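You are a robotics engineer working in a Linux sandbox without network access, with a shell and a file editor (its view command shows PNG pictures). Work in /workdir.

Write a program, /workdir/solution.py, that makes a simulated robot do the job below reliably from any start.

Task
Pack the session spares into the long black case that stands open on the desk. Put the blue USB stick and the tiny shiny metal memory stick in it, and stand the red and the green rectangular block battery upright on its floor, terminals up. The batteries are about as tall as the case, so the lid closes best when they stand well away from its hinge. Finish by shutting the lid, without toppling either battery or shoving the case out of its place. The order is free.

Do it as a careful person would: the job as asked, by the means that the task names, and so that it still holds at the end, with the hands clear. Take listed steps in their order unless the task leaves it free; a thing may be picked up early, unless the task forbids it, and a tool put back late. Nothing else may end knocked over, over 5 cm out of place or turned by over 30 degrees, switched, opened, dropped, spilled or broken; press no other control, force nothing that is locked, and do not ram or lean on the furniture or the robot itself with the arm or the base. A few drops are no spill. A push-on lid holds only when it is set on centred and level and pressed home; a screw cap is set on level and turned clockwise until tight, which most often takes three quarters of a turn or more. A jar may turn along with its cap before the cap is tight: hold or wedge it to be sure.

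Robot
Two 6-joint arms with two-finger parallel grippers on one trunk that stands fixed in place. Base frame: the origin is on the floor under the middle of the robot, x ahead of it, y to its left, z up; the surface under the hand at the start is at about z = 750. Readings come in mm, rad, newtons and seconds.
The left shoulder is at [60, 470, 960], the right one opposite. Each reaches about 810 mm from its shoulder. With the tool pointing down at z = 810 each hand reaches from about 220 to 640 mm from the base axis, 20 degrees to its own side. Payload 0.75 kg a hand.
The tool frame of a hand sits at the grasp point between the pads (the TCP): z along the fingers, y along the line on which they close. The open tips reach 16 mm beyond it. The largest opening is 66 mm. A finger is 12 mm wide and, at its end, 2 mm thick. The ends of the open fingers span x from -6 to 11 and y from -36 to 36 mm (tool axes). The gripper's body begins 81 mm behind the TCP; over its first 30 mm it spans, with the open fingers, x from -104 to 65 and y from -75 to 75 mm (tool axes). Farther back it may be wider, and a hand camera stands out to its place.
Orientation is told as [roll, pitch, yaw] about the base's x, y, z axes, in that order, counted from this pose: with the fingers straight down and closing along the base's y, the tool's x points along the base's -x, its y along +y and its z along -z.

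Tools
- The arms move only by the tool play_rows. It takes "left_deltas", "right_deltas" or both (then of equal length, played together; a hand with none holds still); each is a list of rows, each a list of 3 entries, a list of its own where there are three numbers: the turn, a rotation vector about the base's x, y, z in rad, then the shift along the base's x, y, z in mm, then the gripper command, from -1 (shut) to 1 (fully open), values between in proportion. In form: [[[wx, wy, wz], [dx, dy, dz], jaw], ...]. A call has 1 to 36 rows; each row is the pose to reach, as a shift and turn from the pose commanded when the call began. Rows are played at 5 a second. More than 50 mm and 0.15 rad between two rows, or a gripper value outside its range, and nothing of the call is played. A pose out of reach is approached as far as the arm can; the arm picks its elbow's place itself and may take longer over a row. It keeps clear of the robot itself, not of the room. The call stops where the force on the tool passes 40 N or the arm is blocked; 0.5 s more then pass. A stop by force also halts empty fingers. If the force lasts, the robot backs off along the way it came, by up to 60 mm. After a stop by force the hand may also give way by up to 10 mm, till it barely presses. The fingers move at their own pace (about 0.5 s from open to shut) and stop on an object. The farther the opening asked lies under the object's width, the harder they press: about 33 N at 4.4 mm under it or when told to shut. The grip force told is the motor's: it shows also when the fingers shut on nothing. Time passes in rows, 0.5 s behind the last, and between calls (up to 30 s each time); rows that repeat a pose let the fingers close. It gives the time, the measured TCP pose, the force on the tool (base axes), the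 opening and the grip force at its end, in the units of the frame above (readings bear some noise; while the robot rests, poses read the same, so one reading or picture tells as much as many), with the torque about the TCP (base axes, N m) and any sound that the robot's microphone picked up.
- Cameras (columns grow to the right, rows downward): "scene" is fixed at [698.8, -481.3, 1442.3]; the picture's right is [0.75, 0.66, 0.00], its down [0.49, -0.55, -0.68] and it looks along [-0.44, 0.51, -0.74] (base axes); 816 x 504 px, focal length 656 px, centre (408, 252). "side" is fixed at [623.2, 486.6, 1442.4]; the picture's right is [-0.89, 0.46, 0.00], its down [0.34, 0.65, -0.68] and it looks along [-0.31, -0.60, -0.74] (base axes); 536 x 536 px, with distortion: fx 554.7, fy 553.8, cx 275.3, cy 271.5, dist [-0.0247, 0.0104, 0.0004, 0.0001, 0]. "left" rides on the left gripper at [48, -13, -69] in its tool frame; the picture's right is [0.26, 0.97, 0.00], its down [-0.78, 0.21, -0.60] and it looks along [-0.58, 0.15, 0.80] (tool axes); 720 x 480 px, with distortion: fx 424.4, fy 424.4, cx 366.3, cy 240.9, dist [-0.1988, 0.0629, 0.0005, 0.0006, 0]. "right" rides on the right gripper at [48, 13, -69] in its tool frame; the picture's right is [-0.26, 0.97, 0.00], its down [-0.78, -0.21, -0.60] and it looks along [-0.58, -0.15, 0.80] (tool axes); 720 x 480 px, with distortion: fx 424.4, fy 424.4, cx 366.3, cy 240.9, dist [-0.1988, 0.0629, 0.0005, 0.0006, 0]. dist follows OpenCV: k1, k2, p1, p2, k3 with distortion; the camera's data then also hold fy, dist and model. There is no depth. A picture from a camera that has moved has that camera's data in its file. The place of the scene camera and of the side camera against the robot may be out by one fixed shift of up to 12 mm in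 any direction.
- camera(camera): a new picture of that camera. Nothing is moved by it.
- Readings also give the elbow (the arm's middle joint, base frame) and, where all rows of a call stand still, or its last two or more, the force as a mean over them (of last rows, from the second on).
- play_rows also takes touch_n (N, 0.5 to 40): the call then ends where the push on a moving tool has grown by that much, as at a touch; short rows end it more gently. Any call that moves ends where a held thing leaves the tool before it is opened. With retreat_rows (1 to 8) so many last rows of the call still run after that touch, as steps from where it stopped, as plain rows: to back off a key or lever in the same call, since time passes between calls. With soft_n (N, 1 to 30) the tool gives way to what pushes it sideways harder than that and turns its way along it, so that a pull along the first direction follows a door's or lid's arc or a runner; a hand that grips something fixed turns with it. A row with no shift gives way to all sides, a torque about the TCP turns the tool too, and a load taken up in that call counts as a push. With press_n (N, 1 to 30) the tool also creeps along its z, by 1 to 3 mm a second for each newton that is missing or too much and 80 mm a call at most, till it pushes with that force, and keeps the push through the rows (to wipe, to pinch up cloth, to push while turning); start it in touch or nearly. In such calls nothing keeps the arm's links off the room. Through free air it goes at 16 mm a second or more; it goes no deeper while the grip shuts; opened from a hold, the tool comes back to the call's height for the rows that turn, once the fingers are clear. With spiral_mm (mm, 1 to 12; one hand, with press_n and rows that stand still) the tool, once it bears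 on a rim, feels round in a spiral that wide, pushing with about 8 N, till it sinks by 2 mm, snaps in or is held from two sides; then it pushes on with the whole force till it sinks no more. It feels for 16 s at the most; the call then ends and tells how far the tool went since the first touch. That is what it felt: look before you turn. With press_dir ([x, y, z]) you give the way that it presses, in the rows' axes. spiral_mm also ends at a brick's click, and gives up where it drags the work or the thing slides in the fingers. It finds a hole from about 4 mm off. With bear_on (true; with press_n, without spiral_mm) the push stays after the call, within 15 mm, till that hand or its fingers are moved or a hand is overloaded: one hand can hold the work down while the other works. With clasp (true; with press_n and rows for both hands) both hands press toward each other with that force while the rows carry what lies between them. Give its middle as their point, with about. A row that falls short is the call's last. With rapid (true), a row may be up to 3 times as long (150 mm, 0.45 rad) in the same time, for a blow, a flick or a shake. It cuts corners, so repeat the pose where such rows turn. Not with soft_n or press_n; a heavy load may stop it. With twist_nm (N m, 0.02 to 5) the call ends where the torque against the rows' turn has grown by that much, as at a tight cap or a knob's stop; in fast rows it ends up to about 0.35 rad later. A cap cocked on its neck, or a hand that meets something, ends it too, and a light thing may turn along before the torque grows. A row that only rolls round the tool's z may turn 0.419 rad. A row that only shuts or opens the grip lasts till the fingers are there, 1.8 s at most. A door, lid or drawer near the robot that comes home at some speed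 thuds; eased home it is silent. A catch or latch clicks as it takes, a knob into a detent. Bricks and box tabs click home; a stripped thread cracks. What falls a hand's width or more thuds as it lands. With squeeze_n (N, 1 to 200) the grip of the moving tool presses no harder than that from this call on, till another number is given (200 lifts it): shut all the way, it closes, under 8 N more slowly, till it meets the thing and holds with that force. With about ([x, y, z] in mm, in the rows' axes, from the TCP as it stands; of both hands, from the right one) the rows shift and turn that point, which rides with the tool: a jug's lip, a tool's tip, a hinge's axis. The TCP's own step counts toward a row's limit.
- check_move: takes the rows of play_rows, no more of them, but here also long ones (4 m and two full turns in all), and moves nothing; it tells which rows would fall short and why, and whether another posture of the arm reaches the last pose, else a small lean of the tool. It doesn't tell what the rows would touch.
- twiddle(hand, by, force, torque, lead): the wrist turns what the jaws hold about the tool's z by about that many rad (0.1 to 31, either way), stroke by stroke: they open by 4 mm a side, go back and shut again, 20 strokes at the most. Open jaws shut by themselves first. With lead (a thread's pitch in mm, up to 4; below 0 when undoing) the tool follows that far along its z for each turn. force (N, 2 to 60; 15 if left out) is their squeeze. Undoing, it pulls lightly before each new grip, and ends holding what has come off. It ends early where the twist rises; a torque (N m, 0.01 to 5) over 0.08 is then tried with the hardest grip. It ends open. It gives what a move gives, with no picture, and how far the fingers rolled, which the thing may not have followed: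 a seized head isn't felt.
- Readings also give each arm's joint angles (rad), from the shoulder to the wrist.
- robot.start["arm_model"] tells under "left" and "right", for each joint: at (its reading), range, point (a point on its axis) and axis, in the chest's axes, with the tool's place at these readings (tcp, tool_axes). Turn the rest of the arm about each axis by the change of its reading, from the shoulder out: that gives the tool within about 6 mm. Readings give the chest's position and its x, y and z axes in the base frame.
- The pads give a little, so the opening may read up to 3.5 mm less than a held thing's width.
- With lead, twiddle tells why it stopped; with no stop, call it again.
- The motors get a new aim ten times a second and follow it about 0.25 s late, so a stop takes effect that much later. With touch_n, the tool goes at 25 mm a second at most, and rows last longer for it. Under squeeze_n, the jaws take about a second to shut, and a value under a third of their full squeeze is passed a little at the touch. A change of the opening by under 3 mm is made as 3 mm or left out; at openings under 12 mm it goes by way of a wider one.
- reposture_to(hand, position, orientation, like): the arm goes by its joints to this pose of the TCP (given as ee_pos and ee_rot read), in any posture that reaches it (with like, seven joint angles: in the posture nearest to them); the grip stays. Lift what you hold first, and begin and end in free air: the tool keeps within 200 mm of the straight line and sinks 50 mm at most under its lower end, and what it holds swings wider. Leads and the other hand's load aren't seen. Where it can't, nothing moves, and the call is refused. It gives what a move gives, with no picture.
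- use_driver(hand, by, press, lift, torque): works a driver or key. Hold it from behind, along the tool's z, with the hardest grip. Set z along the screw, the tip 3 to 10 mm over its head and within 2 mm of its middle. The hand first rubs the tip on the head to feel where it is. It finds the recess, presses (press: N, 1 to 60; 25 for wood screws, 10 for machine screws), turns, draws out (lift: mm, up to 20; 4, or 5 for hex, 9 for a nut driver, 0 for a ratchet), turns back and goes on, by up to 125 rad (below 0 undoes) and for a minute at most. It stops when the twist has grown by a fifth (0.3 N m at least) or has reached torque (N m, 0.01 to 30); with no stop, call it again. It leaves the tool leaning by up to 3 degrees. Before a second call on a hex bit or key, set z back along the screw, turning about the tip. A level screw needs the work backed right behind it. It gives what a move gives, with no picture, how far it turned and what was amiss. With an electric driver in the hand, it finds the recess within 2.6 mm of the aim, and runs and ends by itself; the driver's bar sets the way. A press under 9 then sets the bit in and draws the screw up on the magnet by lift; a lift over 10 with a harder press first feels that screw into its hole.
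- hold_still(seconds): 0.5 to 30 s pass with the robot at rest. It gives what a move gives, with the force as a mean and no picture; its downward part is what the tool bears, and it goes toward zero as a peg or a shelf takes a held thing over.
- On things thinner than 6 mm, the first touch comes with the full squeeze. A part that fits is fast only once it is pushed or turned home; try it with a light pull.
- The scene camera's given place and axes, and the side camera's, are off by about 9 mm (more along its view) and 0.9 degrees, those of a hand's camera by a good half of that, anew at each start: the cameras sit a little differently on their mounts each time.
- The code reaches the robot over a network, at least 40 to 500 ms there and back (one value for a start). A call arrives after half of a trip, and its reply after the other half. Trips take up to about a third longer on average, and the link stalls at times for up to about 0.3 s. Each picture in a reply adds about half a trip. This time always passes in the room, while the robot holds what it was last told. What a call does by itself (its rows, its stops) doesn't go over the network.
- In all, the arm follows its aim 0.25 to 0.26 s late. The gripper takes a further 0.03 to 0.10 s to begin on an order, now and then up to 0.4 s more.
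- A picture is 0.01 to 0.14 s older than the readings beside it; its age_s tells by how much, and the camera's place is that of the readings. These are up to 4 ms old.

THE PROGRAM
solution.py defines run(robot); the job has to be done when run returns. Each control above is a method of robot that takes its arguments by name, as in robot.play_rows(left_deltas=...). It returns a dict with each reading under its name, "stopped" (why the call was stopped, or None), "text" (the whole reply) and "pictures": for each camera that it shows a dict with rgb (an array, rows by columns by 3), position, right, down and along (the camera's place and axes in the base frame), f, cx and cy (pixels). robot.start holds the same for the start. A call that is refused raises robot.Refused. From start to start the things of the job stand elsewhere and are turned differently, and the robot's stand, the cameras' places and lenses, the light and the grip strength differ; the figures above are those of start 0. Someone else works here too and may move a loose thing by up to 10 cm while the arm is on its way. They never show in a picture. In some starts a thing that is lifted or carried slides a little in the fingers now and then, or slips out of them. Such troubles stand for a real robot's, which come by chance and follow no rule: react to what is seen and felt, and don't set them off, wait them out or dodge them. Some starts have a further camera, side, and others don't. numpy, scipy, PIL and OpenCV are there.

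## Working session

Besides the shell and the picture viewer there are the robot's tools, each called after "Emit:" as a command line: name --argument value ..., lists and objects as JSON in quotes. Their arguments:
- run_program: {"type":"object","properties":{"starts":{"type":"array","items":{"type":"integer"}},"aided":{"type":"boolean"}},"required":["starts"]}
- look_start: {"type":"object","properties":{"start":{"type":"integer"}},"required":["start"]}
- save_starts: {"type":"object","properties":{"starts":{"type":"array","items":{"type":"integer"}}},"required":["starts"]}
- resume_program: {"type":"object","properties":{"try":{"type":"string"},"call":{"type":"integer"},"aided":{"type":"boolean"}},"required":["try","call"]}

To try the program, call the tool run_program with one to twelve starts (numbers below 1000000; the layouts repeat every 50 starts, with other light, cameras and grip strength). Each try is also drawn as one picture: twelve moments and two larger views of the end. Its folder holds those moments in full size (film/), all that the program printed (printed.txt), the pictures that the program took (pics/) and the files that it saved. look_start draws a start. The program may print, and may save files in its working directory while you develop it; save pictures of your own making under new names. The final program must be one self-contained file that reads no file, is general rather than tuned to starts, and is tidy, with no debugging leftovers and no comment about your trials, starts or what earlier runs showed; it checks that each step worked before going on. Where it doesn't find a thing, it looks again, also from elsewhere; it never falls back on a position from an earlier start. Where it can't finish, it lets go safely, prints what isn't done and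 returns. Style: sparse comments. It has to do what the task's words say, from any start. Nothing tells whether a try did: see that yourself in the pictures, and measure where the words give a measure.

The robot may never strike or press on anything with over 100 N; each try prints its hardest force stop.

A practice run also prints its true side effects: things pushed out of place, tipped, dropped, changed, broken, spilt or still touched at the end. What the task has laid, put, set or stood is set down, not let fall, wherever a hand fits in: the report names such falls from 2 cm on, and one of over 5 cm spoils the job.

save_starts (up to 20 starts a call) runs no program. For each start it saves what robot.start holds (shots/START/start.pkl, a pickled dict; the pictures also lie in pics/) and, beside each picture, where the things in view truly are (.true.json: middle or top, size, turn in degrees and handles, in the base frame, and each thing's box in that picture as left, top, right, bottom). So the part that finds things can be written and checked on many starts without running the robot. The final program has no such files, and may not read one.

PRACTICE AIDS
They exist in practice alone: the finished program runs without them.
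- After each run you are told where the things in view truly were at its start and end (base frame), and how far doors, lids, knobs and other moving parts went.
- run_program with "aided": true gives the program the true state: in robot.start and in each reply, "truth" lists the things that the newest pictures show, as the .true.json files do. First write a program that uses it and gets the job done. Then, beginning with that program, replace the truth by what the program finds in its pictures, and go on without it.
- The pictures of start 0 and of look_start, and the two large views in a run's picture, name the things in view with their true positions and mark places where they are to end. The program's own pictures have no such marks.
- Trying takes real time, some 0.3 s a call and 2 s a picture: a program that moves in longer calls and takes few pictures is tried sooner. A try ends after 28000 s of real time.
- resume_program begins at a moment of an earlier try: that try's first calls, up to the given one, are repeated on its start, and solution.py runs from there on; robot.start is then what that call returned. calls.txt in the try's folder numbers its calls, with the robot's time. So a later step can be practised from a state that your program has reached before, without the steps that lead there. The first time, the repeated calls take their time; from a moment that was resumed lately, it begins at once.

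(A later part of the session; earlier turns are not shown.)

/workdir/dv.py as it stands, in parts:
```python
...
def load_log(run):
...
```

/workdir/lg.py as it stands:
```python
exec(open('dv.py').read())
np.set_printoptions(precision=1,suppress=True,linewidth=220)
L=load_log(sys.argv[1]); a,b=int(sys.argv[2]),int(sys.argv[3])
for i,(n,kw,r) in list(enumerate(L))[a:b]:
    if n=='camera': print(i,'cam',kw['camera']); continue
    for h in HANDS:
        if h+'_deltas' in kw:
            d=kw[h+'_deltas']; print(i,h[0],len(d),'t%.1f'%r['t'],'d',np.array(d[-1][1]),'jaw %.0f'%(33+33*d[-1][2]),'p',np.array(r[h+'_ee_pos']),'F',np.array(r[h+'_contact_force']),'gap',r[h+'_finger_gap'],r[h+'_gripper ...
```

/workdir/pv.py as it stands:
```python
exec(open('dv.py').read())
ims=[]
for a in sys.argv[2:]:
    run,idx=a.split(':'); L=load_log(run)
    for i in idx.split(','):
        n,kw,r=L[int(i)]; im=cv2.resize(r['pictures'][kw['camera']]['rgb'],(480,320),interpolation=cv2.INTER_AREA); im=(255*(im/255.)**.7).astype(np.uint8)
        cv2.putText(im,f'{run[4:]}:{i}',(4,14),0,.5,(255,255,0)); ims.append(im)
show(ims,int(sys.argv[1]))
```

```bash
cd /workdir; cat runs/012_start12/out.txt | cut -c1-190; for s in 7 2 1 3 4; do echo == $s; grep -E "watch|press|click|TROUBLE|inspect|choose" runs/012_start$s/out.txt | cut -c1-150; done
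```

```text
 14  19s case [483.3 -47.5   0.    2. ] 0.21
 14  19s find the red battery ((0.84 1269.96 [464.8 182.  774. ]) (0.27 1368.00 [474.2 181.  763. ]))
 14  19s find the green battery ((0.73 1143.44 [523.8 148.5 774. ]) (0.18 1226.96 [534.2 150.2 763. ]))
 14  19s find the USB stick ((0.92 681.40 [ 437.8 -336.2  754.5]) (0.92 681.16 [ 438.  -336.5  754.5]))
 14  19s find the memory stick ((0.82 662.74 [ 601.2 -200.   752.5]) (0.39 264.01 [702.  343.8 752.5]))
 14  19s choose the USB stick True ((2.34 0.41 right False))
 16  51s confirm the USB stick 0.80 343.81 [0.2 0.  0. ]
 19  58s confirm the USB stick 0.74 354.93 [0.2 0.  0. ]
 20  61s at grasp [-0.7 -1.2  0.1] (-11.20 -3.80 5.80) 0.09 34.00
 21  64s gap 16.90 18.00
 26  72s watch [10.9 14.1] [-0.8  0.  -0.5  0. ]
 27  77s down [ 0.8  1.1 -0.1] (-1.70 -0.80 7.60) 1.95 16.90
 28  80s put [ -6.2 -60.1 759.5]
 29  83s choose the memory stick True ((5.86 3.08 right False) (7.61 3.02 right True))
 32 101s confirm the memory stick 0.71 267.73 [0.8 1.  0. ]
 35 107s confirm the memory stick 0.76 302.56 [0. 0. 0.]
 39 114s at grasp [ 0.9 -0.1  0.2] (14.90 3.30 6.10) 2.54 39.55
 40 116s gap 10.90 12.00
 46 133s watch [13.5 17.5] [-1.5  0.   0.5  0. ]
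 47 138s down [1.9 0.3 6.4] (3.40 3.00 4.60) 2.72 10.90
 48 141s put [  5.9 -30.1 757.5]
 49 145s choose the red battery True ()
 49 145s choose the red battery False ((0.14 0.14 left False))
 52 156s confirm the red battery 0.89 288.09 [0.5 0.  0. ]
 55 160s confirm the red battery 0.89 301.63 [-0.8  0.5  0. ]
 59 168s at grasp [-0.1 -1.4 -1. ] (17.50 -13.30 -6.10) 0.00 34.00
 60 170s gap 16.50 18.00
 64 175s watch [ 7.3 10. ] [3.  0.8 1.  0. ]
 65 180s down [ 0.3 -1.3  4.6] (3.30 -1.80 5.90) 0.00 16.50
 66 183s put [-20. 230. 774.]
 67 186s choose the red battery True ((2.24 0.28 left False))
 69 189s confirm the red battery 0.65 271.95 [-0.8 -1.2 -0. ]
 72 195s confirm the red battery 0.78 378.51 [ 0.2 -0.8  0. ]
 73 198s at grasp [ 0.7 -0.2  0.5] (-10.60 7.70 4.70) 0.21 34.00
 74 201s gap 16.50 18.00
 75 204s   !! stopped in row 8 (left hand): the held thing left the tool; the commanded pose is now the measured one None
 75 204s TROUBLE stopped in row 8 (left hand): the held thing left the tool; the commanded pose is now the measured one
 91 230s case [483.3 -46.8   0.    2. ] 0.20
 91 230s find the red battery ((0.81 1057.08 [448.8 184.  774. ]) (0.27 1147.48 [458.5 182.5 763. ]))
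 91 230s find the green battery ((0.72 950.49 [523.8 148.8 774. ]) (0.28 403.09 [806.2 244.  763. ]))
 91 230s choose the red battery True ((2.35 0.41 left False))
 93 243s confirm the red battery 0.88 303.57 [-1.  -0.5  0. ]
 96 248s confirm the red battery 0.90 353.13 [0.5 0.  0. ]
100 256s at grasp [-0.1 -1.2  0.2] (2.20 -2.30 -7.40) 0.23 34.00
101 258s gap 16.50 18.00
106 266s watch [12.  13.4] [ 3.7  0.  -0.8  0. ]
107 272s down [ 0.9 -1.5  0.4] (1.90 -3.60 6.70) 1.70 16.50
108 275s put [-22.   70.1 779. ]
109 278s choose the green battery True ((5.12 0.36 left False))
111 282s confirm the green battery 0.65 259.58 [-0.8  0.   0. ]
114 289s confirm the green battery 0.66 319.05 [-0.5 -0.5  0. ]
115 292s at grasp [-0.3 -1.   0.9] (-11.20 9.30 5.40) 0.29 34.00
116 295s gap 16.50 18.00
121 304s watch [12.5 13.6] [ 0.   0.  -0.5  0. ]
122 310s down [ 1.3 -2.5  3.7] (0.90 0.30 8.90) 4.74 16.50
123 312s put [ -6.  40. 779.]
124 315s TROUBLE the left arm fell short
139 341s case [483.3 -46.8   0.    2. ] 0.20
144 366s inspect the red battery 0.48 213.96 [ 1.8 -0.2 -0. ]
144 366s inspect the green battery 0.92 312.26 [ 1.  -4.8 -0. ]
144 366s inspect the USB stick 0.48 460.34 [2.8 0.  0. ]
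144 366s inspect the memory stick 0.23 367.63 [-13.  -13.5   0. ]
147 370s watch [ 8. 11.] [3.  0.  2.1 0. ]
151 390s clicked False
153 394s press 4 811.02 (-10.10 -2.80 7.40) False
154 396s press 0 809.57 (-12.80 -4.10 11.40) False
155 397s press -4 809.09 (-14.80 -6.50 14.50) False
156 399s press -8 808.38 (-12.40 -5.60 17.00) False
== 7
 14  14s choose the USB stick True ((1.96 0.25 right False))
 26  56s watch [10. 16.] [-5.2 -0.7 -1.1  0. ]
 29  65s choose the memory stick True ((2.13 0.51 right False))
 41  93s watch [15.7 17.8] [-3.7  0.  -3.   0. ]
 44 102s choose the red battery True ((7.89 4.27 right False))
 58 130s watch [ 8.3 10.8] [ 0.  -2.3  0.7  0. ]
 61 139s choose the green battery True ((6.59 1.70 left True))
 65 147s watch [19.8 21.9] [-0.7  1.4 -1.   0. ]
 85 214s watch [15.3 16.7] [2.3 0.  1.5 0. ]
 93 229s inspect the red battery 0.73 250.79 [ 2.8 -4.2 -0. ]
 93 229s inspect the green battery 0.61 490.13 [ 8.8 -1.5 -0. ]
 93 229s inspect the USB stick 0.76 255.17 [1.2 2.  0. ]
 93 229s inspect the memory stick 0.07 404.96 [-9.8  5.2  0. ]
 98 241s watch [ 9.6 13.2] [1.5 0.  1.5 0. ]
102 258s clicked False
104 262s press 4 812.06 (-5.50 -5.60 6.20) False
105 262s press 0 810.12 (-8.40 -5.60 8.80) False
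106 264s press -4 809.24 (-8.10 -8.40 12.50) False
107 264s press -8 809.19 (-9.00 -8.40 15.60) False
== 2
 14  16s choose the USB stick True ((1.98 0.12 right False))
 25  65s watch [ 7.3 17.8] [2.3 0.8 2.  0. ]
 28  75s choose the memory stick True ((9.35 4.90 right True))
 32  88s watch [19.2 22. ] [ 0.  -0.7  2.1  0. ]
 55 159s watch [2.7 9. ] [1.5 3.7 1.1 0. ]
 58 169s choose the red battery True ()
 58 169s choose the red battery False ((0.29 0.27 left False))
 73 196s watch [11.7 19.2] [ 3.  -3.8  0.5  0. ]
 76 206s choose the red battery True ((1.26 0.08 left False))
 89 225s watch [13.4 21.7] [ 2.2 -1.5  0.5  0. ]
 92 234s choose the green battery True ((8.12 3.44 left True))
 98 250s watch [ 8.3 14.4] [ 3.7 -3.8  0.2  0. ]
120 319s watch [15.1 18.2] [ 2.3 -0.8  0.5  0. ]
130 347s inspect the red battery 0.31 196.12 [ 8.5  5.  -0. ]
130 347s inspect the green battery 0.46 353.09 [ 4.5 -2.2 -0. ]
130 347s inspect the USB stick 0.75 244.83 [0. 0. 0.]
130 347s inspect the memory stick 0.06 336.83 [-6.5 -7.8  0. ]
133 352s watch [ 7.4 12.3] [ 4.5 -3.   0.2  0. ]
137 370s clicked False
139 374s press 4 811.38 (-11.50 -3.40 6.60) False
140 375s press 0 810.12 (-13.40 -5.20 10.40) False
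141 376s press -4 810.42 (-12.20 -6.50 12.20) False
142 377s press -8 809.48 (-10.80 -6.70 15.30) False
== 1
 14  16s choose the USB stick True ((2.57 0.14 right False))
 27  63s watch [13.3 20.6] [0.8 0.  1.3 0. ]
 30  73s choose the memory stick True ((4.19 0.93 right False))
 42  96s watch [10.8 11.2] [0.8 0.  1.  0. ]
 45 106s choose the red battery True ()
 45 106s choose the red battery False ((0.24 0.20 left False))
 61 137s watch [27.6 30.1] [ 1.5  1.5 -1.   0. ]
 64 146s choose the red battery True ((1.13 0.09 left False))
 79 167s watch [21.2 26.4] [ 1.5  1.5 -0.8  0. ]
 82 177s choose the green battery True ((8.03 3.62 left False) (6.17 1.19 left True))
 87 194s watch [18.4 20.9] [ 1.5  1.5 -1.5  0. ]
109 263s watch [ 8.9 17.8] [ 3.   4.5 -0.5  0. ]
119 293s inspect the red battery 0.28 468.72 [ 2.2  3.5 -0. ]
119 293s inspect the green battery 0.63 489.28 [ 3.  1. -0.]
119 293s inspect the USB stick 0.66 249.15 [0.8 4.2 0. ]
119 293s inspect the memory stick 0.14 390.79 [-23.5  10.5   0. ]
123 306s watch [ 9.3 12.3] [3. 3. 0. 0.]
127 324s clicked False
129 328s press 4 811.33 (4.40 1.30 4.60) False
130 330s press 0 810.30 (-5.10 -4.70 8.00) False
131 331s press -4 809.31 (-12.50 -9.00 11.90) False
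132 332s press -8 808.98 (-11.60 -8.30 13.80) False
== 3
 14  16s choose the USB stick True ((2.88 0.50 right False))
 29  81s watch [14.7 13. ] [-0.7  0.7 -0.7  0. ]
 32  91s choose the memory stick True ((2.38 0.32 right False))
 46 119s watch [ 8.1 13.1] [-3.   2.2 -2.3  0. ]
 49 129s choose the red battery True ()
 49 129s choose the red battery False ((0.10 0.08 left False))
 62 154s watch [12.4 13. ] [2.2 0.  0.  0. ]
 65 163s choose the red battery True ((0.58 0.00 left False))
 79 184s watch [17.2 19.4] [ 1.5  0.  -0.5  0. ]
 82 193s choose the green battery True ((3.13 1.31 left False))
 84 197s TROUBLE the green battery is not where it was
 99 221s choose the green battery True ((3.27 1.41 left False))
112 252s watch [19.8 20.3] [ 1.5 -1.5  0.2  0. ]
120 269s inspect the red battery 0.55 469.87 [-6.2 -1.  -0. ]
120 269s inspect the green battery 0.72 467.08 [ 2.2 -0.8 -0. ]
120 269s inspect the USB stick 0.91 241.51 [ 1.8 -1.   0. ]
120 269s inspect the memory stick 0.06 376.03 [-8.5 -1.5  0. ]
127 285s watch [10.6 14. ] [-0.7 -0.7 -2.3  0. ]
131 303s clicked False
133 307s press 4 809.79 (-10.70 -6.90 5.90) False
134 308s press 0 808.82 (-9.30 -6.00 8.90) False
135 309s press -4 808.62 (-11.50 -7.80 12.70) False
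136 310s press -8 808.03 (-11.80 -7.40 14.10) False
== 4
 14  14s choose the USB stick True ((2.89 1.09 right False))
 28  63s watch [10.  16.4] [ 3.  -1.5 -0.8  0. ]
 31  72s choose the memory stick True ((1.82 0.18 right False))
 42  92s watch [14.5 14.1] [ 0.7 -3.7  0.2  0. ]
 45 100s choose the red battery True ()
 45 100s choose the red battery False ((0.30 0.28 left False))
 59 127s watch [23.6 28.8] [ 1.5 -3.7  0.8  0. ]
 62 136s choose the red battery True ((0.86 0.00 left False))
 75 160s watch [15.2 24.1] [ 1.5 -2.2  0.5  0. ]
 78 170s choose the green battery True ((4.76 2.14 left False))
 92 197s watch [20.6 28.6] [ 0.8 -2.3  1.3  0. ]
100 214s inspect the red battery 0.38 490.65 [ 0.  0. -0.]
100 214s inspect the green battery 0.55 456.18 [ 0.2 -1.8 -0. ]
100 214s inspect the USB stick 0.84 247.51 [ 3.8 -3.8  0. ]
100 214s inspect the memory stick 0.10 424.22 [ 5.8 -7.   0. ]
104 226s watch [16.5 20.2] [ 0.  -3.  -1.5  0. ]
108 243s clicked False
110 247s press 4 811.40 (-5.90 -4.80 6.70) False
111 248s press 0 809.79 (-7.80 -6.60 9.50) False
112 249s press -4 809.46 (-8.30 -7.80 13.20) False
113 250s press -8 808.64 (-10.70 -8.70 16.00) False
```

```bash
cd /workdir; python lg.py 012_start12 72 76; python lg.py 012_start12 117 127; python - <<'E'
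exec(open('dv.py').read())
L=load_log('012_start12'); print(L[124][2]['text'][:1500]); print(np.array([d[1] for d in L[124][1]['left_deltas']]))
print(L[75][2]['text'][-500:])
E
grep -B3 -A8 TROUBLE runs/012_start3/out.txt | cut -c1-160; python pv.py 3 012_start3:78,84 012_start7:84 012_start12:120,142,144 012_start2:128,130 012_start7:93
```

```text
72 cam left
73 l 7 t198.5 d [ 12.5  -1.6 -35.7] jaw 34 p [460.1 176.  795.7] F [-10.6   7.7   4.7] gap 33.9 0.1  
74 l 6 t201.0 d [0. 0. 0.] jaw 0 p [462.4 176.3 796.3] F [-6.4  7.1  3.4] gap 16.5 25.0  
75 l 12 t203.9 d [-25.4   2.8  72.3] jaw 0 p [446.5 178.9 833. ] F [ 4.3 -3.6  1.4] gap 0.0 19.4 stopped in row 8 (left hand): the held thing left the tool; the commanded pose is now the measured one 
117 l 12 t298.1 d [-30.5  -3.9  71.1] jaw 0 p [495.1 140.3 847.4] F [ 15.5 -14.7  -7.4] gap 16.5 26.0  
118 l 18 t302.7 d [ -18.7 -153.1    7.6] jaw 0 p [473.9 -13.6 871.4] F [-15.4  15.7   1.5] gap 16.5 26.1  
119 l 3 t304.3 d [ -5.    0.8 -13. ] jaw 0 p [473.4 -13.2 864.4] F [ 2.7 -3.   5.4] gap 16.5 25.7  
120 cam left
121 cam scene
122 l 12 t309.6 d [ -0.2  -1.9 -64. ] jaw 0 p [473.9 -16.2 804. ] F [0.9 0.3 8.9] gap 16.5 26.3  
123 l 5 t312.1 d [0. 0. 0.] jaw 27 p [473.8 -16.6 804.1] F [ 1.7 -1.2  0.8] gap 27.1 0.0  
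124 l 12 t315.4 d [ 2.5 -2.2 89.4] jaw 27 p [470.8 -12.5 853.4] F [-1.   2.7 -8.7] gap 27.1 0.1  
125 l 17 t319.8 d [-156.4  397.2   85.3] jaw 27 p [319.7 375.1 972. ] F [13.2 -6.3  0.4] gap 27.1 0.2  
126 l 9 t322.6 d [  50.9 -151.6   -9.7] jaw 66 p [366.6 228.7 964.5] F [-12.7  11.1  -4.5] gap 66.0 0.0  
126 r 9 t322.6 d [ 55.5 149.7  -3.6] jaw 66 p [ 365.8 -239.9  963.2] F [-11.1  -9.8  -2.7] gap 65.7 0.1  
t: 315.4
left_ee_pos: [470.8, -12.5, 853.4]
left_ee_rot: [-0.011, -0.398, -1.208]
left_contact_force: [-1.0, 2.7, -8.7]
left_wrist_torque: [-0.25, -0.14, 0.0]
left_finger_gap: 27.1
left_gripper_force: 0.1
left_joint angles: [0.815, 0.885, 0.0, 0.909, 0.188, 0.99, -0.469]
left_elbow: [244.9, 274.2, 1104.0]
right_ee_pos: [311.4, -385.7, 967.3]
right_ee_rot: [0.009, 0.026, 0.811]
right_contact_force: [1.8, 0.4, -0.4]
right_wrist_torque: [0.02, 0.02, 0.03]
right_finger_gap: 65.7
right_gripper_force: 0.1
right_joint angles: [0.328, -0.237, 0.0, 2.143, -0.005, 1.264, -0.482]
right_elbow: [47.8, -474.2, 1266.1]
left joints allow a turn about the tool's z of: [2.443, -3.491]
chest position: [0.0, 0.1, 960.0]
chest axes: [[1.0, 0.0, 0.0], [0.0, 1.0, 0.0], [0.0, 0.0, 1.0]]
[[ 1.18 -1.39  9.79]
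 [ 4.42 -4.36 32.13]
 [ 4.42 -4.34 38.97]
 [ 4.21 -4.11 45.28]
 [ 3.95 -3.82 51.58]
 [ 3.74 -3.59 57.89]
 [ 3.48 -3.29 64.2 ]
 [ 3.26 -3.06 70.5 ]
 [ 3.   -2.76 76.81]
 [ 2.78 -2.53 83.11]
 [ 2.52 -2.23 89.42]
 [ 2.52 -2.23 89.42]]
19]
right_contact_force: [-1.3, -0.5, -1.0]
right_wrist_torque: [0.01, -0.18, 0.0]
right_finger_gap: 21.9
right_gripper_force: 0.0
right_joint angles: [0.34, -0.234, 0.0, 2.122, -0.017, 1.292, -0.475]
right_elbow: [49.0, -474.2, 1266.0]
left joints allow a turn about the tool's z of: [3.84, -2.269]
chest position: [0.0, 0.1, 960.0]
chest axes: [[1.0, 0.0, 0.0], [0.0, 1.0, 0.0], [0.0, 0.0, 1.0]]
stopped in row 8 (left hand): the held thing left the tool; the commanded pose is now the measured one
 81 190s put [-22.3  70.1 779. ]
 82 193s choose the green battery True ((3.13 1.31 left False))
 84 197s confirm the green battery 0.50 288.54 [0.8 0.  0. ]
 84 197s TROUBLE the green battery is not where it was
 99 221s case [423.3   0.    0.    2. ] 0.19
 99 221s find the green battery ((0.76 835.06 [557.5 187.8 774. ]) (0.40 888.24 [565.8 182.8 763. ]))
 99 221s choose the green battery True ((3.27 1.41 left False))
101 232s confirm the green battery 0.90 332.33 [0. 0. 0.]
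104 238s confirm the green battery 0.95 338.77 [0. 0. 0.]
106 242s at grasp [-0.1 -0.1 -0.5] (-11.40 6.20 -0.90) 1.44 34.00
107 244s gap 16.60 18.00
112 252s watch [19.8 20.3] [ 1.5 -1.5  0.2  0. ]Traceback (most recent call last):
  File "/workdir/pv.py", line 6, in <module>
    n,kw,r=L[int(i)]; im=cv2.resize(r['pictures'][kw['camera']]['rgb'],(480,320),interpolation=cv2.INTER_AREA); im=(255*(im/255.)**.7).astype(np.uint8)
                                                  ~~^^^^^^^^^^
KeyError: 'camera'
```

```bash
cd /workdir; sed -i "s/n,kw,r=L\[int(i)\];/i=max(k for k in range(int(i)+1) if L[k][0]=='camera' and (L[k][1]['camera'] in HANDS or k==int(i) and i.endswith(' '))); n,kw,r=L[i];/" pv.py; python pv.py 3 012_start3:78,84,120 012_start7:84 012_start12:120,142,144 012_start2:127,130
```

```text
(no output)
```

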